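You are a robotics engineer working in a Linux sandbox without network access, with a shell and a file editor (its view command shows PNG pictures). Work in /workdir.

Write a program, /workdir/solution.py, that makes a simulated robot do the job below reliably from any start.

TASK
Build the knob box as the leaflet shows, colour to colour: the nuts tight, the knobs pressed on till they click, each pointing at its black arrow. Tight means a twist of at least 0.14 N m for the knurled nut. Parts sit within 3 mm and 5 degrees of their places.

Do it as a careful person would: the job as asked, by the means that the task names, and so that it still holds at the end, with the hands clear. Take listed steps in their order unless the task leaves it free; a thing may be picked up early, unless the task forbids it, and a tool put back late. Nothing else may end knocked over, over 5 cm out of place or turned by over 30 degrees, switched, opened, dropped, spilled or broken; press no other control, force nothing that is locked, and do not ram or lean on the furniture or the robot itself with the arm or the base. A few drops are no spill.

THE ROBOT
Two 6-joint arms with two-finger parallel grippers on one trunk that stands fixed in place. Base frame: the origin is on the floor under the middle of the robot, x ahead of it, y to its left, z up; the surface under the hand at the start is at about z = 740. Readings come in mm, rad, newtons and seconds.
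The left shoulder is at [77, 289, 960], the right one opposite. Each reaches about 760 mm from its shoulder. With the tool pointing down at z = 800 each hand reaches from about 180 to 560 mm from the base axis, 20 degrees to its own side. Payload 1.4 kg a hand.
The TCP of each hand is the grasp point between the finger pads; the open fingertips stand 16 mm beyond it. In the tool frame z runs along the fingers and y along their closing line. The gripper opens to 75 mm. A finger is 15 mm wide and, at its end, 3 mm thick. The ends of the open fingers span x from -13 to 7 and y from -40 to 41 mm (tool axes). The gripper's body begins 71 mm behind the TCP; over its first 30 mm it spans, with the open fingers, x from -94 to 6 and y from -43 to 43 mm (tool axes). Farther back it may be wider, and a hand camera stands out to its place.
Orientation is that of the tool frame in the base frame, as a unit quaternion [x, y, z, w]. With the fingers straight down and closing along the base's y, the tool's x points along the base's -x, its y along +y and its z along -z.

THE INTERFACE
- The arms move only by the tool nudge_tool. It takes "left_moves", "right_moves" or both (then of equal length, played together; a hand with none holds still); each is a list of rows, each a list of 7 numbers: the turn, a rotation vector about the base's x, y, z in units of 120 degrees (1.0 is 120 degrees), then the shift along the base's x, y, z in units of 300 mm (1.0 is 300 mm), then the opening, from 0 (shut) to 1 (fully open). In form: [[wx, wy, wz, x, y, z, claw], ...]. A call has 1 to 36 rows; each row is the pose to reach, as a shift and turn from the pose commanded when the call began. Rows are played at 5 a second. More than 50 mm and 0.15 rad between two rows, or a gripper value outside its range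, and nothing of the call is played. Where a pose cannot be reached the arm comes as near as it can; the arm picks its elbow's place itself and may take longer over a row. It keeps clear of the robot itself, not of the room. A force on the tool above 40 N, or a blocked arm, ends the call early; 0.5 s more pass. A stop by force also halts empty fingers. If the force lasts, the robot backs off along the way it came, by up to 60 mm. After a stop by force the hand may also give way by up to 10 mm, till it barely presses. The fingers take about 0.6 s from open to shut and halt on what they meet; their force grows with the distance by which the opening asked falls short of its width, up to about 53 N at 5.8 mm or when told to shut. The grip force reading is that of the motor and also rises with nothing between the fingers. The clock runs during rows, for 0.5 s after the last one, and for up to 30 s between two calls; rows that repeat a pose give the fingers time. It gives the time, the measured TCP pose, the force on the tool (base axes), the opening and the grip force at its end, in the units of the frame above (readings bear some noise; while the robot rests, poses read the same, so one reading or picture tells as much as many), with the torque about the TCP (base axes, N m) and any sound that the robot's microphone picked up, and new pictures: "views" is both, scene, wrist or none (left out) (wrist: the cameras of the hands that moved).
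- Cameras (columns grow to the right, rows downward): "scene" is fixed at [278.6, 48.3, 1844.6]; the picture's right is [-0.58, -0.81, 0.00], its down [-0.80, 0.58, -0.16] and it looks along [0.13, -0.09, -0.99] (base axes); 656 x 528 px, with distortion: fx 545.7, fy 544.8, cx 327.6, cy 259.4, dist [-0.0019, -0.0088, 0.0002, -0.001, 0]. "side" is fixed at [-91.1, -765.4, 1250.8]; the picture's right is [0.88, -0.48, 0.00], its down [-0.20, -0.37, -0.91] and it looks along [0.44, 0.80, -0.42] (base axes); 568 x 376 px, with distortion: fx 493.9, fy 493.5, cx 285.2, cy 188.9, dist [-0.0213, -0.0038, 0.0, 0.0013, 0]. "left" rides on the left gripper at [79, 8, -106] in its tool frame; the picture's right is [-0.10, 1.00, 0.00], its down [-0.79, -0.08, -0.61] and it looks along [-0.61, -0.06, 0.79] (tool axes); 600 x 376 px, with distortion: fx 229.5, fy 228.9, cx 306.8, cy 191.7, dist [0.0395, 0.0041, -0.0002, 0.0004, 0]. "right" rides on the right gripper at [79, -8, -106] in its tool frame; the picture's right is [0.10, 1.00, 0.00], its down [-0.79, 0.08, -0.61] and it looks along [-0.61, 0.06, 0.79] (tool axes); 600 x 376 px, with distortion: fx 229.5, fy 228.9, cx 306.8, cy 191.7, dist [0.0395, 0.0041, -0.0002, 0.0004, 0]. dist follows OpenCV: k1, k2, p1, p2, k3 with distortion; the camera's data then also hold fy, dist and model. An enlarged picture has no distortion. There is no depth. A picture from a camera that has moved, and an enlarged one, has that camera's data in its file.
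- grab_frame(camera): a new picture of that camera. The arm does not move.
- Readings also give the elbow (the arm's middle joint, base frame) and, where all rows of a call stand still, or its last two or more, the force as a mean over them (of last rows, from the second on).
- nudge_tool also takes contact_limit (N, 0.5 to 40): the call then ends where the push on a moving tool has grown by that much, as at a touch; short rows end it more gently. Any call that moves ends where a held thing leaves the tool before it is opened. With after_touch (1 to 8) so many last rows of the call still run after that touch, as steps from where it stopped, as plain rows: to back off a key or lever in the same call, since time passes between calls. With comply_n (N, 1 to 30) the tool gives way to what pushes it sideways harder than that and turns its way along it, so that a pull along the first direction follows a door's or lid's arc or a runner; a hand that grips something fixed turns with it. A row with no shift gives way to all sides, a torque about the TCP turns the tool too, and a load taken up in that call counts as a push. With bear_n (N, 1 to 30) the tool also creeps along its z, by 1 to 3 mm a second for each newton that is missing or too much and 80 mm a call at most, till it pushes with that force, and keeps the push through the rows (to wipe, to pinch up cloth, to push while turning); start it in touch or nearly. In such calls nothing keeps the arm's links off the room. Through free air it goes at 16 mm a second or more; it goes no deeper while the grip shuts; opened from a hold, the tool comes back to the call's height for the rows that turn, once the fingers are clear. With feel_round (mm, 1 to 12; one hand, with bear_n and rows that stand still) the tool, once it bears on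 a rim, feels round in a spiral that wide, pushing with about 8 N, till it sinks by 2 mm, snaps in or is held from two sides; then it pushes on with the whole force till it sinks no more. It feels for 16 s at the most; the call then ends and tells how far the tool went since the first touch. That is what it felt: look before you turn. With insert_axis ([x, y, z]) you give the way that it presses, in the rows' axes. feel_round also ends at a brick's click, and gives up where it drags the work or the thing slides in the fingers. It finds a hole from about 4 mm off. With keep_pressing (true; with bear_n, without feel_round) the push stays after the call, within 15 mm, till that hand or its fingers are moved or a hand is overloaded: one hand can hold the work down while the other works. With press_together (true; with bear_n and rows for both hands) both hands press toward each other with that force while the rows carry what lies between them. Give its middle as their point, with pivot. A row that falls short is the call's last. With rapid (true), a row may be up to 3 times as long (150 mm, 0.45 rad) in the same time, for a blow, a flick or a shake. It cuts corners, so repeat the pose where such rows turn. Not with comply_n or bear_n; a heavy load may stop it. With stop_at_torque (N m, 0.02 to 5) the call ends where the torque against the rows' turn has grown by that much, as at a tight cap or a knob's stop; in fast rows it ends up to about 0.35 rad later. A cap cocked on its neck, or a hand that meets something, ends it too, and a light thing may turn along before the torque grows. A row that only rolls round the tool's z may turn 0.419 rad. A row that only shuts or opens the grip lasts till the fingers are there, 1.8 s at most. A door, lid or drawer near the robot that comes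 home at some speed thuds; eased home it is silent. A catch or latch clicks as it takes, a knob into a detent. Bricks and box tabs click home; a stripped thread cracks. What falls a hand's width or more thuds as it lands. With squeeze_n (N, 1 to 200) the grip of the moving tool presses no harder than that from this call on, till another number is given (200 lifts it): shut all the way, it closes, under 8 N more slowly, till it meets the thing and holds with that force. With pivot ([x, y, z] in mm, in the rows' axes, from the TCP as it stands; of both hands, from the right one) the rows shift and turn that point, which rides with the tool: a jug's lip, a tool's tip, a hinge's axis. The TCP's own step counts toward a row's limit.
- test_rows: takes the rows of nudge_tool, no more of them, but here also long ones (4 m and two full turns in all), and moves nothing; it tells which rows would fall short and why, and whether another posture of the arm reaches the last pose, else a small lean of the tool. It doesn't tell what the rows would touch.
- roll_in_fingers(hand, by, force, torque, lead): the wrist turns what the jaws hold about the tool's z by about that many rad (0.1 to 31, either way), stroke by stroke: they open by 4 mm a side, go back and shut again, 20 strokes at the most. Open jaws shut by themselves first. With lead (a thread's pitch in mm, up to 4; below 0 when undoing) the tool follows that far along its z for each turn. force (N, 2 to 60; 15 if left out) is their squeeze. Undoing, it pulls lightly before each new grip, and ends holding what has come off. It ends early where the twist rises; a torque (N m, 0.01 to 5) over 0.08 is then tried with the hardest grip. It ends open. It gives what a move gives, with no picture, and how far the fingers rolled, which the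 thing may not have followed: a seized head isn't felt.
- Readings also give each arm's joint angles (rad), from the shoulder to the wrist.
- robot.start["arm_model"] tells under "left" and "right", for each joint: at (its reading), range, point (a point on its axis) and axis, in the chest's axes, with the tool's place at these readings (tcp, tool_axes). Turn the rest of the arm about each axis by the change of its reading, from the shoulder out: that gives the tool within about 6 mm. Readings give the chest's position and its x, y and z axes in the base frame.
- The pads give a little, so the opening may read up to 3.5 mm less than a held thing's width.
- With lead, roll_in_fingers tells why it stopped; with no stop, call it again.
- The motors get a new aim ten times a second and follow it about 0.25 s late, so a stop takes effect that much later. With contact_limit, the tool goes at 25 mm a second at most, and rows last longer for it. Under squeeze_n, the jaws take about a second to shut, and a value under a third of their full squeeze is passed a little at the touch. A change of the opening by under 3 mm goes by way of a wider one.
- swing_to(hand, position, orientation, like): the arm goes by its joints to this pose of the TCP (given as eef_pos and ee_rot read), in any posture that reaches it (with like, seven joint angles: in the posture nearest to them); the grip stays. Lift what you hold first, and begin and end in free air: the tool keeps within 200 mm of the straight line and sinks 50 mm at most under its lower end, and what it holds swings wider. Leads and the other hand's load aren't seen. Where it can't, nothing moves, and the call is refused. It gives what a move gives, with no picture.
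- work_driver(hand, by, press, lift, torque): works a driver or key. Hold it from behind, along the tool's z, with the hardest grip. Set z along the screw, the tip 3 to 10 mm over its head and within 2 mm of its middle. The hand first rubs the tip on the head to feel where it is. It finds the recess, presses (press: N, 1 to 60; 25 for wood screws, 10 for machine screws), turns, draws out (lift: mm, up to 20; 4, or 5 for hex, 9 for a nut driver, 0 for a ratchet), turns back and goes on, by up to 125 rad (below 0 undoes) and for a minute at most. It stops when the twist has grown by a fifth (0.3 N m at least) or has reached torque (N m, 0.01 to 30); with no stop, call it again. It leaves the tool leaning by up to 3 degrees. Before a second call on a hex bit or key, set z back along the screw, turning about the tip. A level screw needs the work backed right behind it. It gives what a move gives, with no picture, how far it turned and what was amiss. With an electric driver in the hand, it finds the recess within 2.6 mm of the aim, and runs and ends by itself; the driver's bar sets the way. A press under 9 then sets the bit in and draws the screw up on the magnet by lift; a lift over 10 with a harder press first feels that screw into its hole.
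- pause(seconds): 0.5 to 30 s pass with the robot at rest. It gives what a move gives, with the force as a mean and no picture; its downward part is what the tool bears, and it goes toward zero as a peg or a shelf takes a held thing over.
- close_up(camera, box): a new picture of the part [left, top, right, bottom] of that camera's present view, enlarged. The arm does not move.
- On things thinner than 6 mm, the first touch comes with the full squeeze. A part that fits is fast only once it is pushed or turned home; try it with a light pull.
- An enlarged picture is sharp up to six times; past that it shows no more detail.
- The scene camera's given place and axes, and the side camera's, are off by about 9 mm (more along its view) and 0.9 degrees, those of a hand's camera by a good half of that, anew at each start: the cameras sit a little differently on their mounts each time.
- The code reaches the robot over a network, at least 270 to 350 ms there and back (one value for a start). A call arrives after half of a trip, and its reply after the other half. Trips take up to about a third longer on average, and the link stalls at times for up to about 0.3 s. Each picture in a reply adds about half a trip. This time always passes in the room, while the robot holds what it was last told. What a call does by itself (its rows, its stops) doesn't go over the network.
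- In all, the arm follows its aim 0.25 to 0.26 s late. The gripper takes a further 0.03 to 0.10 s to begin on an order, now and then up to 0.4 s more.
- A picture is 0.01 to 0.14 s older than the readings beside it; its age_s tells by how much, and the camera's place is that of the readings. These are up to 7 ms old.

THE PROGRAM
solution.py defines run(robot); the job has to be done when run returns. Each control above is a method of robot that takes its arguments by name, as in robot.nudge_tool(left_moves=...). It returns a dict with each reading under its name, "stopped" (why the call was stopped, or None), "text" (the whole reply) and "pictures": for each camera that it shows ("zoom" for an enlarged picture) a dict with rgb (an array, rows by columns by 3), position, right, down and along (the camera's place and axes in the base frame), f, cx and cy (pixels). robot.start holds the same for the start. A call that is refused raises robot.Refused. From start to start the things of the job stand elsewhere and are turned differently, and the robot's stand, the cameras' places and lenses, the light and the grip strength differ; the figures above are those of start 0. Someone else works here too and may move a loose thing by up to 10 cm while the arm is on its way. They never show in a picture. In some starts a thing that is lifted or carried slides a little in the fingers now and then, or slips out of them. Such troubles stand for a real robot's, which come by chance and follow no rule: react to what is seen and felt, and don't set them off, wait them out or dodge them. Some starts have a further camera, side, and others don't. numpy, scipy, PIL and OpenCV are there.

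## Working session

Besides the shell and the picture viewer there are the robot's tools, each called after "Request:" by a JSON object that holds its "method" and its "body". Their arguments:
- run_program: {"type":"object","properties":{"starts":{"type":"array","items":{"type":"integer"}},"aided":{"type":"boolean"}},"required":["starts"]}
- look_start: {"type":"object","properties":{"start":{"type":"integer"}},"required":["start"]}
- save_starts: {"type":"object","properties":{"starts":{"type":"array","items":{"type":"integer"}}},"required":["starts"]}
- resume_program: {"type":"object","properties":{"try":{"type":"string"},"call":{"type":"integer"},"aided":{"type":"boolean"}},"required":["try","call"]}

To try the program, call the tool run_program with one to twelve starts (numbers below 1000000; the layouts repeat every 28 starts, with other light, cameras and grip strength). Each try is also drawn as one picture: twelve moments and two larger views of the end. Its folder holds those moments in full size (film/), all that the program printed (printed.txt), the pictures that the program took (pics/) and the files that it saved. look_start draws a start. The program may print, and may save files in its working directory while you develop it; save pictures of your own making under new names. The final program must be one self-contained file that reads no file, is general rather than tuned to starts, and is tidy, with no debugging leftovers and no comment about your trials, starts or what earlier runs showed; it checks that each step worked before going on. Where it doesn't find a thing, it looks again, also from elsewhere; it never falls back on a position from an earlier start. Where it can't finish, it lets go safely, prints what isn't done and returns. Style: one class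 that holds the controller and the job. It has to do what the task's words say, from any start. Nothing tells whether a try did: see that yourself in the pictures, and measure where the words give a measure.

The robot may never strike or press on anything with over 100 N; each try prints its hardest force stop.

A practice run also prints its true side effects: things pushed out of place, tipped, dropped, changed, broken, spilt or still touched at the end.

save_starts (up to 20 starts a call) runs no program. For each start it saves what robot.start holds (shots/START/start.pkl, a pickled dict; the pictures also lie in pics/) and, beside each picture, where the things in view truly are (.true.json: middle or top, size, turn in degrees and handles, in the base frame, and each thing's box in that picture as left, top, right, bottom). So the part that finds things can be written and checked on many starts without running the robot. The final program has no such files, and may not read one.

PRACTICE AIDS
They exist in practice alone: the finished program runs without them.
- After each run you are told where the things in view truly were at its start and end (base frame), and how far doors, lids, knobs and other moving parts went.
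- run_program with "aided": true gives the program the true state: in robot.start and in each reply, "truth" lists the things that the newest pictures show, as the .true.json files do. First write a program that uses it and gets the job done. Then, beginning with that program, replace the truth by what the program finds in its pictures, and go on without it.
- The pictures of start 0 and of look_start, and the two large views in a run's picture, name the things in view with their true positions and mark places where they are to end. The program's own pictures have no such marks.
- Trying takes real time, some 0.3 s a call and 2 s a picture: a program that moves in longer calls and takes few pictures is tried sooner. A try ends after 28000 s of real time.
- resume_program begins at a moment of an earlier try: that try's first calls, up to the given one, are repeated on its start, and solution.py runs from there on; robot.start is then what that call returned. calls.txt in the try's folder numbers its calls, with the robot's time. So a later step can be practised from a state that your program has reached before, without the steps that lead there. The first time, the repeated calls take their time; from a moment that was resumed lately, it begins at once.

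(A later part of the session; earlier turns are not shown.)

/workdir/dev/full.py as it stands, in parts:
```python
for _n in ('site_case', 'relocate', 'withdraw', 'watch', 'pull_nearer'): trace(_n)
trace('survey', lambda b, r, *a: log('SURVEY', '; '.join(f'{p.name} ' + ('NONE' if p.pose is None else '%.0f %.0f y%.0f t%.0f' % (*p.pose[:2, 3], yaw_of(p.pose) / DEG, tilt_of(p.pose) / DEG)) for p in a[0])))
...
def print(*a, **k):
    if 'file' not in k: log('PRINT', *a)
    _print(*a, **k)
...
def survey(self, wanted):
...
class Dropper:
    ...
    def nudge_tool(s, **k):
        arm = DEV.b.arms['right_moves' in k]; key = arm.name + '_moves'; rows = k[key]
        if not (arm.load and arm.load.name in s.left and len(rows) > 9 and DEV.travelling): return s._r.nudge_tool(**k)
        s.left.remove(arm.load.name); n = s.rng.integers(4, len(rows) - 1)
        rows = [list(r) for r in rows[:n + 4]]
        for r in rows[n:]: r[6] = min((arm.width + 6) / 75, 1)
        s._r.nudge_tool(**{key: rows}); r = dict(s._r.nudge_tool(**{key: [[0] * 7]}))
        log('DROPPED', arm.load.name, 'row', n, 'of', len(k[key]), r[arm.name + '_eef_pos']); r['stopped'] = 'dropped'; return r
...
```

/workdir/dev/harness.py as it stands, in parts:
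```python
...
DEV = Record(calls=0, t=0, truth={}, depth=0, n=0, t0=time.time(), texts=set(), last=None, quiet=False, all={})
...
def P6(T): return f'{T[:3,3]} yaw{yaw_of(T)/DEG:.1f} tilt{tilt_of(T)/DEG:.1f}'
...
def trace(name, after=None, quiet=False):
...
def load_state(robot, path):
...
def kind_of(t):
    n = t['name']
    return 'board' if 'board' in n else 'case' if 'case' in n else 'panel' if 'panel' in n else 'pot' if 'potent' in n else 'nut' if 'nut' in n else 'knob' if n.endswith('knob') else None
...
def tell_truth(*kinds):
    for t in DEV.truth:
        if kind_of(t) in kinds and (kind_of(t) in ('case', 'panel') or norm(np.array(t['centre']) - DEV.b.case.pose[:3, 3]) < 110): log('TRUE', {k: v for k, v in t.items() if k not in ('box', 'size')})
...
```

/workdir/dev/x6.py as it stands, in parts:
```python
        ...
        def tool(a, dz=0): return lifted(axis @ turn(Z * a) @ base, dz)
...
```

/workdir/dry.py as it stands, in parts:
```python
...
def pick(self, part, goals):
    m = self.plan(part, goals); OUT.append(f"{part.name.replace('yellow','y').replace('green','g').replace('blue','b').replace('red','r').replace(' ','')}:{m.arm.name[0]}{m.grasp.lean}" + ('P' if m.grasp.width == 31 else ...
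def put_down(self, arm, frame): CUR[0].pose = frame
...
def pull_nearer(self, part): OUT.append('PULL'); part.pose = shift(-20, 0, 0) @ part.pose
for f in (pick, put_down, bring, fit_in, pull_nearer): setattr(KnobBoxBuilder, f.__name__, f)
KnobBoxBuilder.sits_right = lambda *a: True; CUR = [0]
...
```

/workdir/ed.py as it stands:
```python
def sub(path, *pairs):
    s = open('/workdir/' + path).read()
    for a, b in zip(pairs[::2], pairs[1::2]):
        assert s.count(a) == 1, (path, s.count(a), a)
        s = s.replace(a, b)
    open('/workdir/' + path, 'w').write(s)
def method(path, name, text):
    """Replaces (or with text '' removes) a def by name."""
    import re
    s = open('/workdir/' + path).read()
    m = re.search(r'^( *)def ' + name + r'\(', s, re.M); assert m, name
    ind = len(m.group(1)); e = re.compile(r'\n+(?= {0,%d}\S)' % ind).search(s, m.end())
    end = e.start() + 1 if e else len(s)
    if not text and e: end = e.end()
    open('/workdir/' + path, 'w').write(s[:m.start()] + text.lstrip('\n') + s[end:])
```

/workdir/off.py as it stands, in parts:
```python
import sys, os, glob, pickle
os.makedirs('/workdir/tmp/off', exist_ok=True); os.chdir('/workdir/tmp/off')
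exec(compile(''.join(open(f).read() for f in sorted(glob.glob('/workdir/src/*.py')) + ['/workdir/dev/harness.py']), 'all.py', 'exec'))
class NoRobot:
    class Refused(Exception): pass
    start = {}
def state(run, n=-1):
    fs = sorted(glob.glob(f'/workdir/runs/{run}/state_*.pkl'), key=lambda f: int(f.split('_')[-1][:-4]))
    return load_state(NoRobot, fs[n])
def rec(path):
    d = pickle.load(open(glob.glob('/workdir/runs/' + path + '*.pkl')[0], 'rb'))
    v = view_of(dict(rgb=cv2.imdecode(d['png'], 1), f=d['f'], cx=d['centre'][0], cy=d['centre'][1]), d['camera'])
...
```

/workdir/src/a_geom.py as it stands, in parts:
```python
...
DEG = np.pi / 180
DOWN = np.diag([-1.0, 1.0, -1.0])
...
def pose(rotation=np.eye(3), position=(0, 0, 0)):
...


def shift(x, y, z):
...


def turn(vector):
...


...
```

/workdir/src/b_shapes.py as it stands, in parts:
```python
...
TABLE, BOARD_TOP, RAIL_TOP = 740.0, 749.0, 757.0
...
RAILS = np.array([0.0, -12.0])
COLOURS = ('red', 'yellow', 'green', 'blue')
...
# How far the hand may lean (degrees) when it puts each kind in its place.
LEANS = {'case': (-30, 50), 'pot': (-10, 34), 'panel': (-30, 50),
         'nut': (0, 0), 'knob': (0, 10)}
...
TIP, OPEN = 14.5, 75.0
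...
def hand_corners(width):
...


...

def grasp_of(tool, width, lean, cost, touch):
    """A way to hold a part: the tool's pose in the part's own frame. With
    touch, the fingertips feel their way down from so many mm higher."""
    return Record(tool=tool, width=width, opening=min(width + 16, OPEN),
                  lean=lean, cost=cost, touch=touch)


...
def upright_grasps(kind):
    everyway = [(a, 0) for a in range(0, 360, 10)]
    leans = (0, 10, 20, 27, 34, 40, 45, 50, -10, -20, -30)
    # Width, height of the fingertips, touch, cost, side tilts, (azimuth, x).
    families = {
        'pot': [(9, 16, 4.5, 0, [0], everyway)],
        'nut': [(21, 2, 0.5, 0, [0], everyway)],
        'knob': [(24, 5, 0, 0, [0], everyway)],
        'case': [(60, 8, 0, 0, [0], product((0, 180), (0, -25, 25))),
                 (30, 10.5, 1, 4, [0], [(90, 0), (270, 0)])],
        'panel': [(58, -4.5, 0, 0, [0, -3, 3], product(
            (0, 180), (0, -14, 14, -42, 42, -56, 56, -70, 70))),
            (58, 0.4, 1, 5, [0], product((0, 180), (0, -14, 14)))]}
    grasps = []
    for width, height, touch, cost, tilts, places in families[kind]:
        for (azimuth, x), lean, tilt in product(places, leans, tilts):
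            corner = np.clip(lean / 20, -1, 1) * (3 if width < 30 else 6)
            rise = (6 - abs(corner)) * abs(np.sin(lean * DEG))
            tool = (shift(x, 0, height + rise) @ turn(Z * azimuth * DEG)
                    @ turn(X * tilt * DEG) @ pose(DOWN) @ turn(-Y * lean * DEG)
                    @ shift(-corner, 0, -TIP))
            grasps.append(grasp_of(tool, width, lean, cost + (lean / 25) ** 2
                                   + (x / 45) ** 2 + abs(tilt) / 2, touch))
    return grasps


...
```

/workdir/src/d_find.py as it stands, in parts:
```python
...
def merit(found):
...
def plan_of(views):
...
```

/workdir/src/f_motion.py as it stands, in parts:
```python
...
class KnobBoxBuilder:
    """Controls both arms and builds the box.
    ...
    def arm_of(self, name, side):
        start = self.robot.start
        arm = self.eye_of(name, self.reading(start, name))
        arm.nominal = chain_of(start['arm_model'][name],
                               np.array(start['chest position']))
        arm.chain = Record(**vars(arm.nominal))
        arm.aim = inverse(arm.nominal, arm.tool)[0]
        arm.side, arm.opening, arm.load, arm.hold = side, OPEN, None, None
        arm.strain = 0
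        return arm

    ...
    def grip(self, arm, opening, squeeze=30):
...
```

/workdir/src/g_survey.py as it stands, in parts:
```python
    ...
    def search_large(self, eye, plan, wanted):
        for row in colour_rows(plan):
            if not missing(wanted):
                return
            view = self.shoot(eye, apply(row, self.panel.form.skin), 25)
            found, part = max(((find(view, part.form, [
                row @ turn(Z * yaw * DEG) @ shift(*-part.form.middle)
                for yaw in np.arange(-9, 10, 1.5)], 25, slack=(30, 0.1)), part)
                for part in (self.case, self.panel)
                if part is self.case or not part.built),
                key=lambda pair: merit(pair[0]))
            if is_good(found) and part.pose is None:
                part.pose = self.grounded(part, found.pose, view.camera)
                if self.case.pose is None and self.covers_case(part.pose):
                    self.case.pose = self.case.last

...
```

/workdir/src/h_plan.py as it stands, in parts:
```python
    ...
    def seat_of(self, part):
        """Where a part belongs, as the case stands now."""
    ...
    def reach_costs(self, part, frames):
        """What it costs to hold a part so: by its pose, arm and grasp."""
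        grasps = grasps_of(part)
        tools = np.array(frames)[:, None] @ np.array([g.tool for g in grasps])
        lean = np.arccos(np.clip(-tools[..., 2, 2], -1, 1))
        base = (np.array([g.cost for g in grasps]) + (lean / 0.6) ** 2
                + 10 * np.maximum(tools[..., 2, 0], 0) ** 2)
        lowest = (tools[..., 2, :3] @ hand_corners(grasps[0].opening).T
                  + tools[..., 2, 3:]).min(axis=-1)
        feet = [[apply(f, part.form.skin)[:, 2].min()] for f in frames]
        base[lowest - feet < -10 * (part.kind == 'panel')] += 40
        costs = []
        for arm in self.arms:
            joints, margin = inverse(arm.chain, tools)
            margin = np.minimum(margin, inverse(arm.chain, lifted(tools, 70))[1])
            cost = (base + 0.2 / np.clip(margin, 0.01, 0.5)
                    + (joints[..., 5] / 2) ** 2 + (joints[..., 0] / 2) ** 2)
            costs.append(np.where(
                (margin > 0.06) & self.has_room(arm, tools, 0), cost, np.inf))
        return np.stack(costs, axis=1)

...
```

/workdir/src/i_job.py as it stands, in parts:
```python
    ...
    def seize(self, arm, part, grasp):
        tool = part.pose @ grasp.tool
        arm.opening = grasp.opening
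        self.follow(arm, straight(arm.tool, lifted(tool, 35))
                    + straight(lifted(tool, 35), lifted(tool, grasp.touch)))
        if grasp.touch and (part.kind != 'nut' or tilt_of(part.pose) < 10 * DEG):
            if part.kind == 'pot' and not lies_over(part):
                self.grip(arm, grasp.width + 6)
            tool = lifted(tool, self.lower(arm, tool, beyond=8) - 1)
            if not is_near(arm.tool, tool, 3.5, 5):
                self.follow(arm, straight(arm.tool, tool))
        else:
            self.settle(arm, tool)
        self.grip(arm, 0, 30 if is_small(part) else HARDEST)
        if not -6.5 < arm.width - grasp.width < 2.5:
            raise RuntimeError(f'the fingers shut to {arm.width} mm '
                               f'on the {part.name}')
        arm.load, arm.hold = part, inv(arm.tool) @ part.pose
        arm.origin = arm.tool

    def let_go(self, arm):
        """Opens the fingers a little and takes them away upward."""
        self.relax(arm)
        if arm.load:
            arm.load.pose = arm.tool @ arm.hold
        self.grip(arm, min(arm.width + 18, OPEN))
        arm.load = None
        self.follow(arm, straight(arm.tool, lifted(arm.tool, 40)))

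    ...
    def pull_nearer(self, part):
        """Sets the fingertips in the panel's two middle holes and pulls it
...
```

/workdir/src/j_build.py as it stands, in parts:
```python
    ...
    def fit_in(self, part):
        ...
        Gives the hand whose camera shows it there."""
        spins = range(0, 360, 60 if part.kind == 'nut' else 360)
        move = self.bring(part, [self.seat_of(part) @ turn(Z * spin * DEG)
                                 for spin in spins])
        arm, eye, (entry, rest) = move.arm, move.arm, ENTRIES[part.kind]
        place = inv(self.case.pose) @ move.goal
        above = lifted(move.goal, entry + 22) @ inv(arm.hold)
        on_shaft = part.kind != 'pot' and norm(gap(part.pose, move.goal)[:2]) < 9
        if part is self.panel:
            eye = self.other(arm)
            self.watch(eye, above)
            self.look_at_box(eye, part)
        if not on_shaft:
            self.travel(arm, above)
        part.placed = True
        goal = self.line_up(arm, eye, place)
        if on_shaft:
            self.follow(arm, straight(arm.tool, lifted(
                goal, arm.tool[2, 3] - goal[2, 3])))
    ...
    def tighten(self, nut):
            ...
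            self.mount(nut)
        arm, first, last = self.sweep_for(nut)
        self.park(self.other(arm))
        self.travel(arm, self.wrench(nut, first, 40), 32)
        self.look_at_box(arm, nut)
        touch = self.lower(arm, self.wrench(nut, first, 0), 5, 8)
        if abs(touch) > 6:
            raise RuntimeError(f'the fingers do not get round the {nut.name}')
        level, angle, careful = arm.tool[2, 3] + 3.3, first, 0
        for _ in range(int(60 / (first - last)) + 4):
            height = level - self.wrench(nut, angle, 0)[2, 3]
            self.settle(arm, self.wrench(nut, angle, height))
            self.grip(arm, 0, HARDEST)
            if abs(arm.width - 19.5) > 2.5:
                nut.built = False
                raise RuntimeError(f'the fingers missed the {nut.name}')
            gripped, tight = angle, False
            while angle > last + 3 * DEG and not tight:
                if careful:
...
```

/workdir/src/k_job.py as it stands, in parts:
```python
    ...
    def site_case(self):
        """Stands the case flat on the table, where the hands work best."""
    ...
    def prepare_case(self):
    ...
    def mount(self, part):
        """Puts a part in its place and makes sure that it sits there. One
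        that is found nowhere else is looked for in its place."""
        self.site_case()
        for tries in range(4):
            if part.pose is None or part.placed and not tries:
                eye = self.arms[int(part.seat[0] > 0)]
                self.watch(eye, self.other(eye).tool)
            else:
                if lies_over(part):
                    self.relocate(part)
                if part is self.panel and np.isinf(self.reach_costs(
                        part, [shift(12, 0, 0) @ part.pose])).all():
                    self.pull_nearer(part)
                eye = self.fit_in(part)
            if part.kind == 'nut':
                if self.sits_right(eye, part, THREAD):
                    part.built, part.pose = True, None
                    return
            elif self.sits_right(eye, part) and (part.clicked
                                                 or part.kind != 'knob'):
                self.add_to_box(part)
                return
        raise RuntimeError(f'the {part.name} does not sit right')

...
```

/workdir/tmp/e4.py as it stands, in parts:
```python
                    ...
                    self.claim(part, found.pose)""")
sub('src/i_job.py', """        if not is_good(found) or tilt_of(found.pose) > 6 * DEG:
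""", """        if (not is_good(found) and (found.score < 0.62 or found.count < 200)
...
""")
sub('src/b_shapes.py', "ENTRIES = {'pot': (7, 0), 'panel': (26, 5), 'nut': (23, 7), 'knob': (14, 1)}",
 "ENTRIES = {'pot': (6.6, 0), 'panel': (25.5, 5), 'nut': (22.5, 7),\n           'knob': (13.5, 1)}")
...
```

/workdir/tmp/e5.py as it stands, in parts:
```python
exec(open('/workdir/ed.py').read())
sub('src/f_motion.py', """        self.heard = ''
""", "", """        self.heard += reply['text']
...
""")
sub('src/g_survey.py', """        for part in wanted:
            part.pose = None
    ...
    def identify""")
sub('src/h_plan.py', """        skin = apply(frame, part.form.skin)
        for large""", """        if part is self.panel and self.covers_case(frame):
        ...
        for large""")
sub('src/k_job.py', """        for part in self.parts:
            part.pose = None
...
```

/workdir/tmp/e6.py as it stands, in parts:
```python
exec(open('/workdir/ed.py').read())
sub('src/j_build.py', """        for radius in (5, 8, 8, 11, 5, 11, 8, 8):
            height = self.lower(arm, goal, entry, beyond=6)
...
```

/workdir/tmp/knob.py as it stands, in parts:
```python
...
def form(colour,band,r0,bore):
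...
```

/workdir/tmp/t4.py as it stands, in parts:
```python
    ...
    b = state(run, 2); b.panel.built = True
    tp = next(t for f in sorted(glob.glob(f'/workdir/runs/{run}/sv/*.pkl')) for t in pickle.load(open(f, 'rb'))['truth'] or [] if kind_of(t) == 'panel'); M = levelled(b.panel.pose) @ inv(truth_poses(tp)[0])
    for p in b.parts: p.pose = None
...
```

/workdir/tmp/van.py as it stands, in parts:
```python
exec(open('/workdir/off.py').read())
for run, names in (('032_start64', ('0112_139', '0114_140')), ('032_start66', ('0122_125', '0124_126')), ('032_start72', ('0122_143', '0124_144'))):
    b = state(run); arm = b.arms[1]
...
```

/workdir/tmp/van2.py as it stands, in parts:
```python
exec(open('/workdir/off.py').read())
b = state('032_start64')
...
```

View /workdir/tmp/m.png

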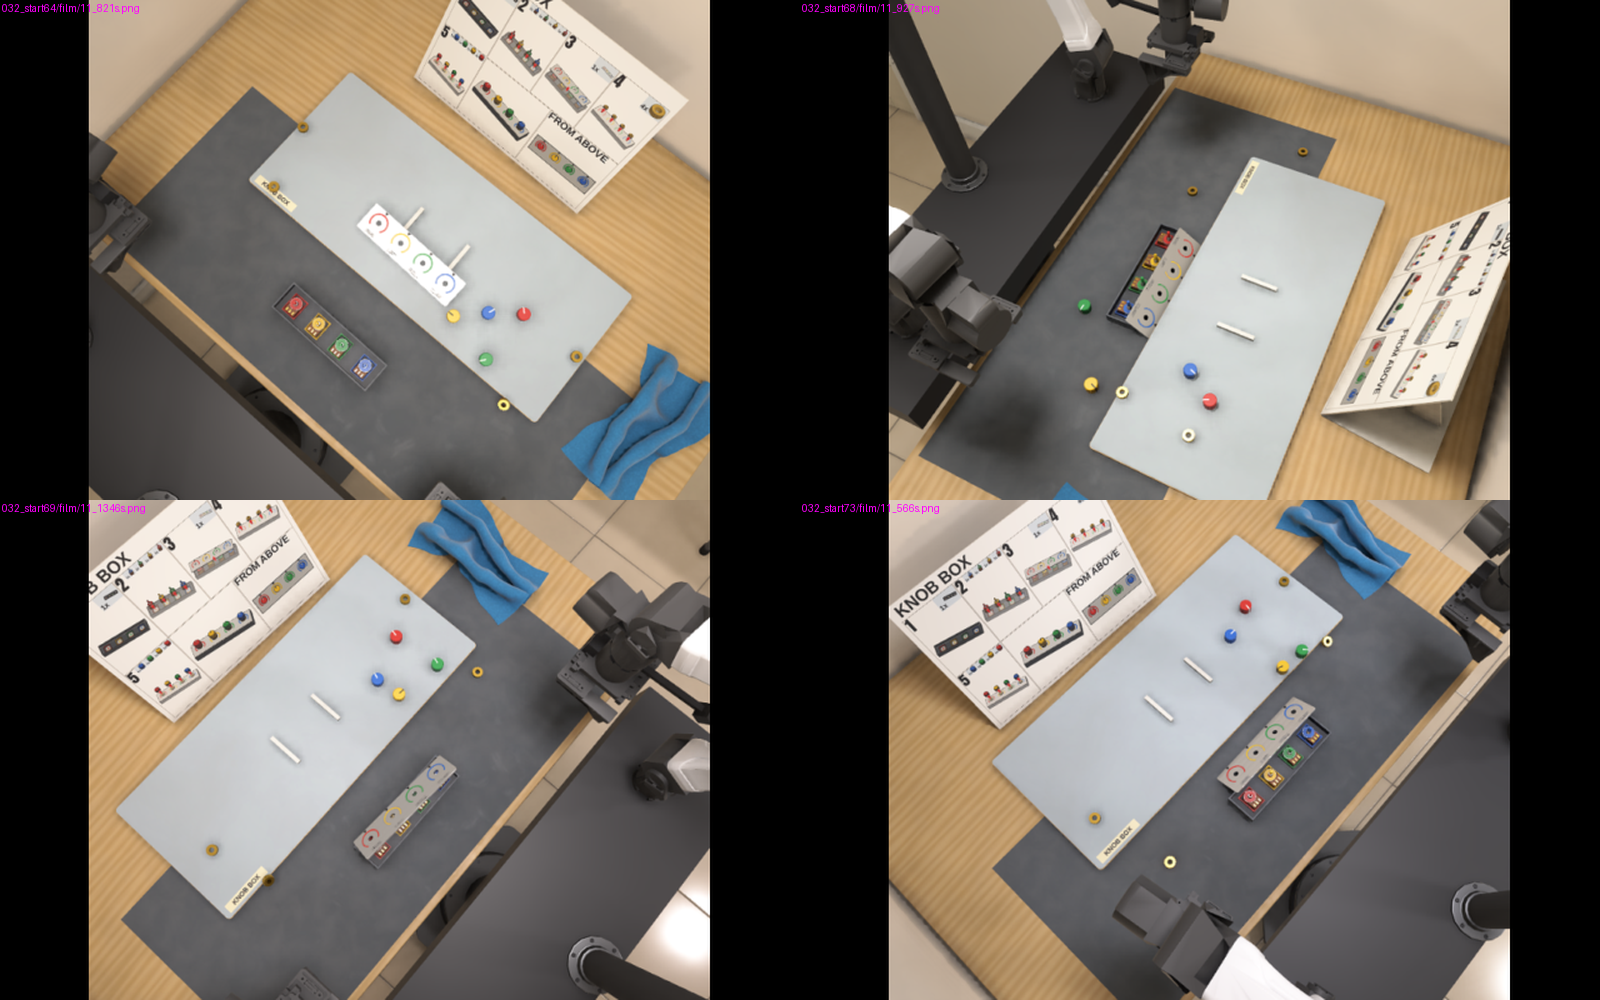

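```bash
cd /workdir && export OMP_NUM_THREADS=1 OPENBLAS_NUM_THREADS=1 && nproc && (seq 0 19 | xargs -P 8 -n 1 python3 dry.py | sort -n | cut -c1-260); grep -l pull_nearer runs/*/log.txt; grep -A12 pull_nearer $(grep -l pull_nearer runs/*/log.txt | tail -1) | sed 's/  */ /g' | cut -c1-300 | head -30
```

```text
1
0 bpot:l0 case:r-10 rpot:r40> rpot:l0 ypot:l0 gpot:l0 bpot:l0 panel:l20 rnut:l0 ynut:l27> ynut:l0 gnut:r0 bnut:r0 rknob:r20> rknob:l0 yknob:r10 gknob:r0 bknob:r0 11s
left 230.0
left 230.0
right 230.0
right 230.00000000000003
1 yknob:r0 case:l0 rpot:l0 ypot:l27 gpot:l27 bpot:l10 panel:l20 rnut:l0 ynut:l0 gnut:r0 bnut:r0 rknob:r10 yknob:r0 gknob:r0 bknob:r10 9s
2 gknob:l0 case:r10 rpot:l0 ypot:l0 gpot:l0 bpot:l34> bpot:r0 PULL panel:l34 rnut:l0 ynut:l0 gnut:r80 gnut:l0 bnut:r0 rknob:r20> rknob:r10 yknob:r0 gknob:l0 bknob:r27> bknob:r0 10s
3 rpot:l40> rpot:l0 ypot:l20 gpot:l0 bpot:l20 panel:r27 rnut:l0 ynut:l0 gnut:r0 bnut:r0 rknob:r10 yknob:r0 gknob:r20> gknob:r0 bknob:r0 8s
4 ypot:l0 case:l0 rpot:l0 ypot:l0 gpot:l10 bpot:l27 panel:l10 rnut:l0 ynut:l0 gnut:r0 bnut:r0 rknob:r20> rknob:r10 yknob:r0 gknob:r0 bknob:r27> bknob:r0 10s
5 gpot:l0 case:r0 rpot:l0 ypot:l34> ypot:l0 gpot:l0 bpot:l10 panel:r27 rnut:l0 ynut:l0 gnut:r0 bnut:r0 rknob:r20> rknob:l0 yknob:r0 gknob:r0 bknob:r20> bknob:r0 10s
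6 gknob:r0 case:l0 rpot:l0 ypot:l0 gpot:r20 bpot:l0 PULL panel:l45 rnut:l0 ynut:l0 gnut:r0 bnut:r0 rknob:r10 yknob:r0 gknob:r0 bknob:r0 8s
7 rpot:l0 yknob:r0 case:l40 rpot:l0 ypot:l0 gpot:l0 bpot:l27 panel:l27 rnut:l0 ynut:l20> ynut:l0 gnut:r0 bnut:r0 rknob:r10 yknob:r0 gknob:r0 bknob:r10 10s
8 bpot:l0 case:l0 rpot:l34 ypot:l20 gpot:r45> gpot:r0 bpot:l0 PULL panel:r40 rnut:l20> rnut:l0 ynut:l0 gnut:r0 bnut:r20> bnut:r0 rknob:r20> rknob:r10 yknob:r0 gknob:r0 bknob:r10 10s
9 case:r0 rpot:l20 ypot:l34 gpot:l0 bpot:l0 panel:r27 rnut:l0 ynut:l0 gnut:r0 bnut:r0 rknob:r10 yknob:r0 gknob:r0 bknob:r10 8s
10 gpot:l0 case:r0 rpot:l10 ypot:l0 gpot:l0 bpot:l0 panel:r27 rnut:l0 ynut:l0 gnut:r0 bnut:r0 rknob:r0 yknob:r0 gknob:r0 bknob:r0 8s
11 case:r0 rpot:l27 ypot:l-10 gpot:r10 bpot:l45> bpot:r0 PULL panel:l45 rnut:l0 ynut:l27> ynut:l0 gnut:r0 bnut:r0 rknob:r20> rknob:l0 yknob:r27> yknob:r0 gknob:r80 gknob:l0 bknob:r0 10s
12 rpot:l0 yknob:r0 case:l10 rpot:l0 ypot:r40> ypot:l0 gpot:l0 bpot:l34 panel:l27 rnut:l0 ynut:l0 gnut:r0 bnut:r0 rknob:r10 yknob:r0 gknob:r0 bknob:r10 9s
13 case:l0> case:r0 rpot:r20 ypot:l45> ypot:l0 gpot:l27 bpot:l10 PULL panel:l45 rnut:l0 ynut:l350 ynut:l0 gnut:r0 bnut:r27> bnut:r0 rknob:r0 yknob:r10 gknob:r0 bknob:r0 8s
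14 yknob:l0 case:l34> case:l0 rpot:l0 ypot:l0 gpot:l10 bpot:l10 panel:l10 rnut:l0 ynut:l0 gnut:r0 bnut:r0 rknob:l27> rknob:l0 yknob:l0 gknob:r0 bknob:l0 10s
15 gpot:l0 yknob:r0 case:l20 rpot:l0 ypot:l20 gpot:l0 bpot:l45> bpot:r0 PULL panel:l45 rnut:l0 ynut:l80 ynut:r0 gnut:r0 bnut:r0 rknob:r10 yknob:r0 gknob:r0 bknob:r20> bknob:r0 9s
16 yknob:r0 case:l0 rpot:r45> rpot:l0 ypot:l0 gpot:l0 bpot:l20 PULL panel:l45 rnut:l20> rnut:l0 ynut:l20> ynut:l0 gnut:r20> gnut:r0 bnut:r0 rknob:r10 yknob:r0 gknob:r0 bknob:r0 10s
17 case:l0 rpot:l34 ypot:l-10 gpot:l0 bpot:l10 PULL panel:l45 rnut:l0 ynut:l0 gnut:r20> gnut:r0 bnut:r20> bnut:r0 rknob:r27> rknob:l0 yknob:r0 gknob:r0 bknob:r27> bknob:r0 10s
18 yknob:r0 gknob:r0 case:l0 rpot:l0 ypot:l20 gpot:l0 bpot:l10 panel:l20 rnut:l0 ynut:l20> ynut:l0 gnut:r0 bnut:r0 rknob:r10 yknob:r0 gknob:r0 bknob:r0 9s
19 case:r0 rpot:l34 ypot:l0 gpot:l0 bpot:l0 panel:l20 rnut:l0 ynut:l20> ynut:l0 gnut:r0 bnut:r0 rknob:r10 yknob:r10 gknob:r0 bknob:r20> bknob:r0 9s
runs/027_start8/log.txt
runs/028_start11/log.txt
runs/032_start58/log.txt
runs/032_start62/log.txt
runs/032_start64/log.txt
runs/032_start69/log.txt
runs/032_start72/log.txt
[356 670] pull_nearer panel
[357 674] travel right [ 210. -330. 960.] miss [ 0. 1.2 -2.2 0.5 0.1 0.1]
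[358 678] travel left [595.6 14.2 818.5] miss [ 1.4 3.5 1.3 0.2 -0.7 0.8]
[359 678] find 0359_300 panel s0.91 m0.89 n540 t0.30 d [-1.4 -1.5 0.2 -0.6 -0.5 0.1] [597.1 13. 757.2] yaw-89.9 tilt0.2 0.6s
[365 686] lower [-2.3 -3.3 4.4] (-2.5 -1.9 z-0.2 F1) (0.6 -1.8 z-1.6 F0) (0.4 -1.3 z-2.8 F2) (0.2 -1.6 z-3.1 F3) (0.4 -1.3 z-3.4 F4) rot [0.1 0.2 0. ]
[367 692] fit_in panel
[367 692] pick panel 
[367 692] plan panel left lean 40 w 58 final True [338.7 0.4 762.7] yaw-89.8 tilt0.0
[370 701] travel left [575. 59.6 812.7] miss [ 4.7 -1.5 15.6 -0.9 -1.4 0.6]
[371 701] find 0371_301 panel s0.85 m0.85 n500 t0.37 d [ 0.6 2. -0.6 -0.1 -0.2 0.6] [575.7 15. 756.6] yaw-89.3 tilt0.3 0.4s
[371 701] plan panel left lean 40 w 58 final True [338.7 0.4 762.7] yaw-89.8 tilt0.0
[372 706] travel left [575.2 61.7 812. ] miss [-0. -0.5 0. -0.1 -0.1 -0.1]
[373 706] find 0373_302 panel s0.86 m0.90 n484 t0.39 d [-0. 0.3 -1.3 -0.1 -0.1 0.1] [575.7 15.3 755.3] yaw-89.2 tilt0.2 0.4s
```

```bash
cd /workdir && export OMP_NUM_THREADS=1 OPENBLAS_NUM_THREADS=1 && mkdir -p tmp/bak1 && cp src/* tmp/bak1/ && python3 - <<'EOF'
from ed import *
method('src/b_shapes.py', 'grasp_of', '''
def grasp_of(tool, width, lean, cost, touch, spare=16):
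    """A way to hold a part: the tool's pose in the part's own frame. With
    touch, the fingertips feel their way down from so many mm higher."""
    return Record(tool=tool, width=width, opening=min(width + spare, OPEN),
                  lean=lean, cost=cost, touch=touch)


def leaning(lean, corner):
    """The pose of a tool that leans about a point on its fingertips."""
    return pose(DOWN) @ turn(-Y * lean * DEG) @ shift(-corner, 0, -TIP)


def hole_grasps():
    """Grasps with a corner of each finger in the panel's two middle holes."""
    return [grasp_of(shift(0, 3, 4) @ turn(Z * azimuth * DEG)
                     @ leaning(lean, 5.7 * np.sign(lean)), 49, lean,
                     30 - lean / 3, 3, spare=4.25)
            for azimuth in (90, 270) for lean in (45, 35, 25, -25)]
''')
sub('src/b_shapes.py',
'''    grasps = []
    for width, height''', '''    grasps = hole_grasps() if kind == 'panel' else []
    for width, height''',
'''                    @ turn(X * tilt * DEG) @ pose(DOWN) @ turn(-Y * lean * DEG)
                    @ shift(-corner, 0, -TIP))
''', '''                    @ turn(X * tilt * DEG) @ leaning(lean, corner))
''')
sub('src/h_plan.py',
'''        if part is self.panel:
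            return []
''', '''        if part is self.panel:
            return [self.board.pose @ shift(*RAILS - (0, 22), RAIL_TOP - TABLE)]
''', 'hand_corners(grasps[0].opening)', 'hand_corners(grasps[-1].opening)')
method('src/i_job.py', 'pull_nearer', '')
sub('src/i_job.py',
'''        arm.opening = grasp.opening
''', '''        arm.opening = arm.release = grasp.opening
''', 'self.grip(arm, min(arm.width + 18, OPEN))', 'self.grip(arm, arm.release)')
sub('src/k_job.py', '''                if part is self.panel and np.isinf(self.reach_costs(
                        part, [shift(12, 0, 0) @ part.pose])).all():
                    self.pull_nearer(part)
''', '')
sub('src/f_motion.py', "        arm.strain = 0\n        return arm", "        arm.strain, arm.release = 0, OPEN\n        return arm")
sub('src/j_build.py', '''        level, angle, careful = arm.tool[2, 3] + 3.3, first, 0
''', '''        level, angle, careful = arm.tool[2, 3] + 3.3, first, 0
        arm.release = 48
''')
sub('dev/full.py', ", 'pull_nearer')", ")")
sub('dry.py', "fit_in, pull_nearer)", "fit_in)", "m.grasp.width == 31", "m.grasp.width == 49")
EOF
grep -n "grasps\[-1\]\|holds" src/*.py; for n in 1 2 6 8 11 13 15 16 17; do python3 dry.py $n | grep -o "^[0-9]*\|panel[^ ]*\|!!.*" | tr '\n' ' '; echo; done
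```

```text
src/b_shapes.py:261:    holds = [(round(high - low), (low + high) / 2, part.form.high[0, 2] / 2, 6, 0)]
src/b_shapes.py:263:        holds.append((9, 0, 30, 0, 1))
src/b_shapes.py:267:            for width, middle, height, cost, touch in holds
src/h_plan.py:42:        lowest = (tools[..., 2, :3] @ hand_corners(grasps[-1].opening).T
1 panel:l20 
2 panel:l40 
6 panel:l50 
8 panel:r45 
11 panel:l50 
13 panel:l50 
15 panel:l50 
16 panel:l50 
17 panel:l50 
```

```bash
cd /workdir && export OMP_NUM_THREADS=1 OPENBLAS_NUM_THREADS=1 && grep -o "plan panel [a-z]* lean [0-9-]*" runs/*/log.txt | sed 's/\/log.txt//' | uniq | awk '{print $NF}' | sort -n | uniq -c; grep -l "plan panel [a-z]* lean 50" runs/*/log.txt
python3 - <<'EOF'
from ed import *
sub('src/b_shapes.py', "'panel': (-30, 50)", "'panel': (-30, 45)")
sub('src/g_survey.py', '''                row @ turn(Z * yaw * DEG) @ shift(*-part.form.middle)
                for yaw in np.arange(-9, 10, 1.5)], 25, slack=(30, 0.1)), part)
                for part in (self.case, self.panel)
                if part is self.case or not part.built),
                key=lambda pair: merit(pair[0]))
''', '''                row @ turn(Z * yaw * DEG) @ turn(X * tilt * DEG)
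                @ shift(*-part.form.middle) for yaw in np.arange(-9, 10, 1.5)
                for tilt in tilts], 25, slack=(30, 0.1)), part)
                for part, tilts in ((self.case, [0]),
                                    (self.panel, range(-45, 46, 15)))
                if part is self.case or not part.built),
                key=lambda pair: merit(pair[0]))
''')
EOF
for n in 1 2 6 8 11 13 15 16 17; do python3 dry.py $n | grep -o "^[0-9]*\|panel[^ ]*\|!!.*" | tr '\n' ' '; echo; done; cat surv.py; ls runs/032_start69/sv | tail -100 | head -20
```

```text
      2 0
      4 10
      5 20
      9 27
      4 34
      6 40
      3 45
      6 50
runs/025_start11/log.txt
runs/025_start13/log.txt
runs/025_start2/log.txt
runs/028_start11/log.txt
runs/032_start73/log.txt
1 panel:l20 
2 panel:l40 
6 panel:l45 
8 panel:r45 
11 panel:l45 
13 panel:l45 
15 panel:l45 
16 panel:l45 
17 panel:l45 
import sys, os, pickle
os.makedirs('/workdir/tmp/sv%s' % sys.argv[1], exist_ok=True); os.chdir('/workdir/tmp/sv%s' % sys.argv[1]); os.system('rm -rf ov')
import glob
exec(compile(''.join(open(f).read() for f in sorted(glob.glob('/workdir/src/*.py')) + ['/workdir/dev/harness.py']), 'all.py', 'exec'))
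class Fake:
    class Refused(Exception): pass
    def __init__(s, n):
        d = s.d = pickle.load(open(f'/workdir/runs/022_start{n}/tiles.pkl', 'rb')); s.start = d['start']; w = d['whole']
        s.big = cv2.resize(w['rgb'], None, fx=5, fy=5, interpolation=cv2.INTER_CUBIC); s.f = 5 * w['f']; s.c = 5 * (np.array([w['cx'], w['cy']]) + .5) - .5
        for box, z in d['tiles']:
            k = s.f / z['f']; M = np.float32([[k, 0, s.c[0] - k * z['cx']], [0, k, s.c[1] - k * z['cy']]])
            im = cv2.imdecode(z['rgb'], 1); ref = w['rgb'][box[1]:box[3], box[0]:box[2]]; g = np.median((ref + 1.) / (cv2.resize(im, ref.shape[1::-1], interpolation=cv2.INTER_AREA) + 1.), axis=(0, 1))
            cv2.warpAffine(np.clip(im * np.where(im.max(2, keepdims=True) > 248, 1, g), 0, 255).astype(np.uint8), M, s.big.shape[1::-1], s.big, cv2.INTER_CUBIC, cv2.BORDER_TRANSPARENT)
    def close_up(s, camera, box):
        w = s.d['whole']; k = 656 / (5 * (box[2] - box[0])); o = 5 * np.array(box[:2])
        src = s.big if k > .8 else cv2.GaussianBlur(s.big, (0, 0), .6 / k)
        im = cv2.warpAffine(src, np.float32([[k, 0, -k * o[0]], [0, k, -k * o[1]]]), (656, 527), flags=cv2.INTER_CUBIC)
        if k < .8: im = np.clip(im + np.random.normal(0, 2.5, im.shape), 0, 255).astype(np.uint8)
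        c = k * (s.c - o)
        return dict(text='', pictures=dict(zoom=dict(w, rgb=im, f=k * s.f, cx=c[0], cy=c[1])))
class Done(Exception): pass
def park(self, arm, outward=0):
    if outward: raise Done
KnobBoxBuilder.park = park
_sp = spots
def spots(plan):
    P = _sp(plan); im = plan.rgb[..., ::-1].copy(); b = DEV.b
    Q = [p for p in P if apply(inv(b.board.pose), p)[1] < 190 and b.room_round(p[None]) > 6]
    for i, p in enumerate(Q[:36]):
        c = (int((p[1] + 660) / 1.5), int((p[0] - 170) / 1.5)); cv2.circle(im, c, 2, (255, 0, 255), -1); cv2.putText(im, str(i), (c[0] + 9, c[1] - 9), 0, .4, (0, 0, 255))
    cv2.imwrite(f'/workdir/tmp/plan{n}.png', im); return P
_ss = KnobBoxBuilder.search_small
def ss(self, *a):
    r = _ss(self, *a); DEV.doubt = [(round(float(merit(f)), 2), f.part.name, f.point[:2].round().tolist()) for f in r if merit(f) > .9 and self.is_vacant(f.point, 6)]; return r
KnobBoxBuilder.inspect = lambda *a: None
KnobBoxBuilder.search_small = ss
for n in sys.argv[1:]:
    r = Fake(n); b = DEV.b = KnobBoxBuilder(Spy(r)); t = time.process_time(); DEV.calls = c0 = int(n) * 100
    try: b.find_board(); b.survey(b.parts)
    except Done: pass
    T = [t_ for t_ in r.d['truth'] + r.start['truth'] if kind_of(t_)]; out = []; D = []
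    for p in b.parts:
        if p.pose is None: out.append(f'{p.name} MISSING'); continue
        m = apply(p.pose, {'pot': [0, -4.5, 20]}.get(p.kind, p.form.middle))
        tt = min((t_ for t_ in T if kind_of(t_) == p.kind and (p.kind == 'nut' or t_['name'].startswith(p.colour))), key=lambda t_: norm(m - t_['centre']))
        D.append((p, m - tt['centre'], tt))
    if not D: print(n, 'nothing'); continue
    med = np.median([d for _, d, _ in D], axis=0)
    for p, d, tt in D:
        dy = wrap(yaw_of(p.pose) - tt['yaw'] * DEG) / DEG * (p.kind != 'nut'); ti = tilt_of(p.pose) / DEG
        if norm((d - med)[:2]) > 12 or abs(d[2]) > 4 or abs(dy) > 12 or abs(ti - tt['tilt']) > 13: out.append(f"{p.name} {d - med * [1,1,0]} dyaw {dy:.0f} tilt {ti:.0f}/{tt['tilt']}")
    print(n, f'{DEV.calls - c0} pics {time.process_time() - t:.0f}s', med, out, DEV.doubt, flush=True)
0662.pkl
0663.pkl
0664.pkl
0665.pkl
0666.pkl
0667.pkl
0668.pkl
0669.pkl
0670.pkl
0671.pkl
0672.pkl
0673.pkl
0674.pkl
0675.pkl
0676.pkl
0677.pkl
0678.pkl
0679.pkl
0680.pkl
0681.pkl
```

```bash
cd /workdir && for r in 025_start11 025_start13 025_start2 025_start8 028_start11; do echo "== $r"; ./lg $r 200 | sed -n '/STEP mount panel/,/STATE mount panel/p' | grep -v "find\|lower" | head -24; done
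```

```text
== 025_start11
[268 451] STEP mount panel
[268 451] site_case 
[268 451] fit_in panel
[268 451] pick panel 
[268 451] plan panel left lean 50 w 58 final True [334. -12.7 762.9] yaw-89.5 tilt0.0
[269 456] travel right [210. -330. 960.] miss [-0.1 -0.8 -1.1 0.2 0.3 -0.3]
[270 461] travel left [588.8 40.6 811.5] miss [-0.9 0.6 -2.6 -0. 0.7 0.3]
[271 461] ERR plan no hand can get at the panel
[271 461] PRINT Mishap: no hand can get at the panel
[271 461] withdraw 
[272 470] travel left [210. 330. 960.] miss [0.6 0.3 -1.8 -0.1 0. 0.]
[272 470] survey 
[305 502] travel left [246. 150. 960.] miss [0.2 0. 1. 0.3 -0.3 0.3]
[306 505] travel right [246. -150. 960.] miss [1.3 -0. 1.9 -0.1 -0.7 0.1]
[354 505] SURVEY case 334 -12 y-90 t0; panel 591 18 y-89 t1; red nut 525 -278 y0 t1; yellow nut 460 304 y90 t2; green nut 535 -289 y-0 t1; blue nut 620 280 y-0 t1; red knob 595 -169 y-163 t1; yellow k
[354 505] site_case 
[354 505] fit_in panel
[354 505] pick panel 
[354 505] plan panel left lean 50 w 58 final True [334.4 -12.4 763.2] yaw-89.8 tilt0.1
[355 545] travel right [210. -330. 960.] miss [-0.1 -0.5 -1.4 0.2 0.4 0.]
[356 550] travel left [589.5 39.4 811.4] miss [-0.6 -0.8 -1.6 -0. 0.4 -0.1]
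[357 550] ERR plan no hand can get at the panel
[357 550] PRINT Mishap: no hand can get at the panel
[357 550] withdraw 
== 025_start13
[271 479] STEP mount panel
[271 479] site_case 
[271 479] fit_in panel
[271 479] pick panel 
[271 479] plan panel right lean 50 w 58 final True [338.4 -7.4 765.1] yaw-90.6 tilt0.0
[272 486] travel left [210. 330. 960.] miss [-1.1 -0.5 0.2 -0. 0.6 0.2]
[273 490] travel right [597.9 -37.4 811.2] miss [-0.7 -0.1 -1.1 0. 0.2 0.1]
[274 490] ERR plan no hand can get at the panel
[274 490] PRINT Mishap: no hand can get at the panel
[274 490] withdraw 
[275 497] travel right [210. -330. 960.] miss [0.5 -0.6 -0.8 -0. 0.2 -0.2]
[275 497] survey 
[305 523] travel left [246. 150. 960.] miss [0.8 0. 2.6 0.2 -0.9 -0.1]
[306 525] travel right [246. -150. 960.] miss [1.4 0.9 0.9 0.5 -0. -0.1]
[333 525] SURVEY case 339 -5 y-90 t0; panel 597 11 y-90 t0; red nut 615 -303 y0 t3; yellow nut 457 262 y-111 t50; green nut 630 -316 y0 t1; blue nut 568 290 y-0 t1; red knob 588 -242 y-99 t0; yellow k
[333 525] site_case 
[333 525] fit_in panel
[333 525] pick panel 
[333 525] plan panel right lean 50 w 58 final True [339.2 -5.3 763.6] yaw-90.3 tilt0.5
[334 551] travel left [210. 330. 960.] miss [-0.3 -1.7 -0.3 -0.5 0.5 0.]
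[335 556] travel right [596.1 -38.7 811.3] miss [0.5 0.9 1.5 0.3 0.2 0.3]
[336 556] plan panel right lean 50 w 58 final True [339.2 -5.3 763.6] yaw-90.3 tilt0.5
[338 562] settle [0.3 -0.4 -0.1 -0.1 0.1 -0.2]
[339 563] grip right (0, 30) 57.4 F [0. -0.6 1.5]
== 025_start2
[226 402] STEP mount panel
[226 402] site_case 
[226 402] fit_in panel
[226 402] pick panel 
[226 402] plan panel left lean 50 w 58 final True [327.8 -10.6 762.3] yaw-89.5 tilt0.0
[227 407] travel right [210. -330. 960.] miss [0. 1.3 -0.9 0.4 -0. -0.1]
[228 412] travel left [600.2 116.4 811.4] miss [-0.7 -0.8 -2.1 -0.2 0.4 0.]
[229 412] ERR plan no hand can get at the panel
[229 412] PRINT Mishap: no hand can get at the panel
[229 412] withdraw 
[230 419] travel left [210. 330. 960.] miss [-0.5 -2.3 -0.8 -0. 0.1 -0.3]
[230 419] survey 
[257 419] SURVEY case 331 -10 y-90 t1; panel 598 110 y-90 t1; red nut 443 -158 y87 t90; yellow nut 479 391 y0 t2; green nut 557 -168 y-0 t2; blue nut 544 332 y0 t0; red knob 578 -112 y-76 t1; yellow k
[257 419] site_case 
[257 419] fit_in panel
[257 419] pick panel 
[257 419] plan panel left lean 50 w 58 final True [331.6 -9.8 764.] yaw-90.0 tilt0.5
[258 445] travel left [597.7 117.4 811.4] miss [0.2 -0.7 1.6 -0.1 -0. 0.1]
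[259 445] ERR plan no hand can get at the panel
[259 445] PRINT Mishap: no hand can get at the panel
[259 445] withdraw 
[260 452] travel left [210. 330. 960.] miss [-0.7 -1.3 -1.4 -0. 0.4 -0.2]
[260 452] survey 
[287 452] SURVEY case 331 -10 y-90 t0; panel 598 110 y-90 t1; red nut 443 -158 y87 t90; yellow nut 479 391 y0 t2; green nut 557 -168 y-0 t2; blue nut 544 332 y0 t1; red knob 578 -112 y-76 t1; yellow k
== 025_start8
[261 465] STEP mount panel
[261 465] site_case 
[261 465] fit_in panel
[261 465] pick panel 
[261 465] ERR plan no hand can get at the panel
[261 465] PRINT Mishap: no hand can get at the panel
[261 465] withdraw 
[262 471] travel left [210. 330. 960.] miss [-1.7 -3.1 -0.6 -1.2 0.1 -0.1]
[262 471] survey 
[291 498] travel left [246. 150. 960.] miss [-0.1 -1.7 0.4 0.2 -0.1 -0.4]
[292 500] travel right [246. -150. 960.] miss [-0.5 -0.3 2.1 -0.4 -0.4 0.]
[317 500] SURVEY case 336 2 y-90 t0; panel 590 -33 y-90 t1; red nut 439 -310 y0 t28; yellow nut 594 -368 y0 t0; green nut 473 267 y-0 t1; blue nut 599 306 y0 t0; red knob 590 -247 y-42 t0; yellow knob
[317 500] site_case 
[317 500] fit_in panel
[317 500] pick panel 
[317 500] ERR plan no hand can get at the panel
[317 500] PRINT Mishap: no hand can get at the panel
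[317 500] withdraw 
[318 525] travel left [210. 330. 960.] miss [-0.5 -1.9 -1.4 -0.9 0.1 -0.1]
[319 528] travel right [210. -330. 960.] miss [-0.6 1.2 1. 0.7 -0.1 0.1]
[319 528] survey 
[347 555] travel left [246. 150. 960.] miss [0.4 1.4 1.7 0.2 -0.5 -0.1]
[348 557] travel right [246. -150. 960.] miss [-0.9 0.6 2.3 -0.3 -0.5 0.]
[373 557] SURVEY case 336 2 y-90 t0; panel 590 -33 y-90 t1; red nut 438 -311 y-0 t28; yellow nut 594 -368 y0 t0; green nut 473 267 y-0 t1; blue nut 599 306 y-0 t0; red knob 590 -247 y-42 t0; yellow kn
== 028_start11
[1635 2419] STEP mount panel
[1635 2419] site_case 
[1635 2419] pull_nearer panel
[1636 2425] travel right [210. -330. 960.] miss [0.8 -1.1 -0.4 0. 0.1 -0.]
[1637 2429] travel left [587.9 19. 818.5] miss [0.5 1.9 -2.3 0.2 0.3 0.1]
[1643 2440] fit_in panel
[1643 2440] pick panel 
[1643 2440] plan panel left lean 45 w 58 final True [346.2 0.9 763.6] yaw-89.9 tilt0.0
[1645 2447] travel left [567.7 37. 812.2] miss [-0.3 -1.4 -1.7 -0.1 0.4 -0.]
[1646 2447] ERR pick the panel is not where it was
[1646 2447] PRINT Mishap: the panel is not where it was
[1646 2447] withdraw 
[1647 2453] travel left [210. 330. 960.] miss [-0.7 0. -0.2 0.3 0. 0.3]
[1647 2453] survey 
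[1679 2508] travel left [246. 150. 960.] miss [-0. 0.1 1.6 0.1 -0.1 -0.2]
[1680 2510] travel right [246. -150. 960.] miss [1.8 -1.4 0.9 -0.3 -0.7 0.]
[1748 2638] travel left [210. 330. 960.] miss [2.1 -2.1 -1.4 -1.1 -0.3 -0.2]
[1749 2640] travel right [210. -330. 960.] miss [-0.3 -0.7 0.2 0.2 0.5 0.1]
[1786 2640] SURVEY case 345 -2 y-90 t1; red pot 347 92 y-0 t86; green pot 343 -32 y-83 t89; blue pot NONE; panel 591 19 y-90 t1; red nut 340 46 y0 t71; yellow nut 345 -228 y0 t2; green nut 621 280 y-0
[1786 2640] CHECK 139 calls ok red pot [328.0, 85.0, 766.0] t86; ok green pot [326.0, -35.0, 767.0] t90; BAD blue potentiometer [591.0, 54.0, 780.0] t0 off 999; BAD knurled nut [465.0, 302.0, 753.0] t
[1786 2640] site_case 
[1786 2640] pull_nearer panel
[1787 2693] travel left [587.5 18.9 818.5] miss [3.5 -0.8 2.7 -0.2 -0.7 -0.1]
[1794 2704] fit_in panel
```

```bash
cd /workdir && export OMP_NUM_THREADS=1 OPENBLAS_NUM_THREADS=1 && cat > tmp/tl.py <<'EOF'
exec(open('/workdir/off.py').read())
DEV.quiet = True
for run, c0 in (('032_start69', 340), ('032_start68', 424), ('032_start73', 278), ('032_start64', 343), ('032_start66', 431), ('032_start75', 314)):
    b = state(run) if run[-2:] not in ('66', '75') else None
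    if b is None:
        fs = [f for f in glob.glob(f'/workdir/runs/{run}/state_*.pkl') if int(f.split('_')[-1][:-4]) < c0]
        b = load_state(NoRobot, max(fs, key=lambda f: int(f.split('_')[-1][:-4])))
    fs = [f for f in sorted(glob.glob(f'/workdir/runs/{run}/sv/*.pkl')) if int(f[-8:-4]) >= c0][:14]
    vs = [rec(f[len('/workdir/runs/'):-4]) for f in fs]
    plan = plan_of([v for v, d in vs[:4]])
    print(run, [(t['name'], t['centre'], t['tilt']) for t in vs[4][1]['truth'] if kind_of(t) in ('case', 'panel')])
    it = iter(vs[4:]); b.shoot = lambda *a: next(it)[0]
    b.case.last = b.case.pose; b.case.pose = b.panel.pose = None; t = time.process_time()
    b.search_large(b.scene, plan, [b.case, b.panel])
    print('   ', [p.pose is not None and P6(p.pose) for p in (b.case, b.panel)], time.process_time() - t)
    try:
        m = b.plan(b.panel, [b.seat_of(b.panel)]); print('   ', m.arm.name, m.grasp.lean, m.grasp.width, m.final)
    except Exception as e: print('   ', repr(e))
EOF
python3 tmp/tl.py
```

```text
032_start69 [('knob box case', [343.0, 6.0, 752.0], 0), ('front panel', [352.0, 4.0, 786.0], 45)]
    ['[343.1   2.3 742.1] yaw-90.7 tilt0.0', '[350.7   2.8 786.8] yaw-94.7 tilt44.3'] 3.7758893359999997
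    right 34 58 True
032_start68 [('knob box case', [344.0, 0.0, 752.0], 0), ('front panel', [381.0, -3.0, 760.0], 39)]
    ['[340.2  -0.9 740.5] yaw-88.9 tilt0.3', '[375.3  -3.3 758.2] yaw-89.7 tilt38.7'] 5.6376270029999995
    right 45 49 False
032_start73 [('knob box case', [345.0, 0.0, 752.0], 0), ('front panel', [393.0, -16.0, 755.0], 28)]
    ['[345.    1.7 740.6] yaw-89.6 tilt0.7', '[393.  -14.6 754. ] yaw-89.7 tilt27.9'] 6.199684825000002
    left 45 49 False
032_start64 [('knob box case', [334.0, -4.0, 752.0], 0), ('front panel', [545.0, -19.0, 756.0], 10)]
    ['[341.4  -0.9 740.3] yaw-90.1 tilt0.4', '[552.8 -13.5 754.4] yaw-91.8 tilt6.8'] 6.875983152
    right 27 58 True
032_start66 [('knob box case', [330.0, -26.0, 752.0], 0), ('front panel', [530.0, -29.0, 758.0], 0)]
    ['[325.2 -25.9 741.9] yaw-91.3 tilt1.1', '[524.7 -27.3 757. ] yaw-89.6 tilt3.6'] 6.875150883
    right 20 58 True
032_start75 [('knob box case', [343.0, 5.0, 752.0], 0), ('front panel', [522.0, 45.0, 758.0], 0)]
    ['[337.4  -0.2 740.4] yaw-98.8 tilt0.6', '[517.1  38.7 757. ] yaw-91.6 tilt0.9'] 5.072128569
    left 10 58 True
```

```bash
cd /workdir && cat > dev/hook.py <<'EOF'
_init = KnobBoxBuilder.__init__
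def init(self, robot):
    _init(self, robot); self.dev_done = ['mount %s pot' % c for c in COLOURS]
    for g in upright_grasps('panel'):
        if g.touch == 1: g.cost += 60
KnobBoxBuilder.__init__ = init
KnobBoxBuilder.prepare_case = lambda self: self.site_case()
KnobBoxBuilder.prepare_case.__name__ = 'prepare_case'
_sa = KnobBoxBuilder.survey_all
def survey_all(self):
    if 'prepare_case ' in self.dev_done: self.panel.placed = False; self.survey([self.case, self.panel])
    else: _sa(self)
KnobBoxBuilder.survey_all = survey_all
trace('let_go', lambda b, r, arm: (b.robot.grab_frame(camera=arm.name), tell_truth('panel')) if 'prepare_case ' in b.dev_done else 0)
EOF
sed -i "s/arm.load.name in s.left and len(rows) > 9/arm.load.name in s.left and not 40 < arm.width < 54 and len(rows) > 9/" dev/full.py
DROPS="'panel','panel'" CAP=1700 EXTRA=dev/hook.py ./mk "mount panel"
```

```text
2230 solution.py
```

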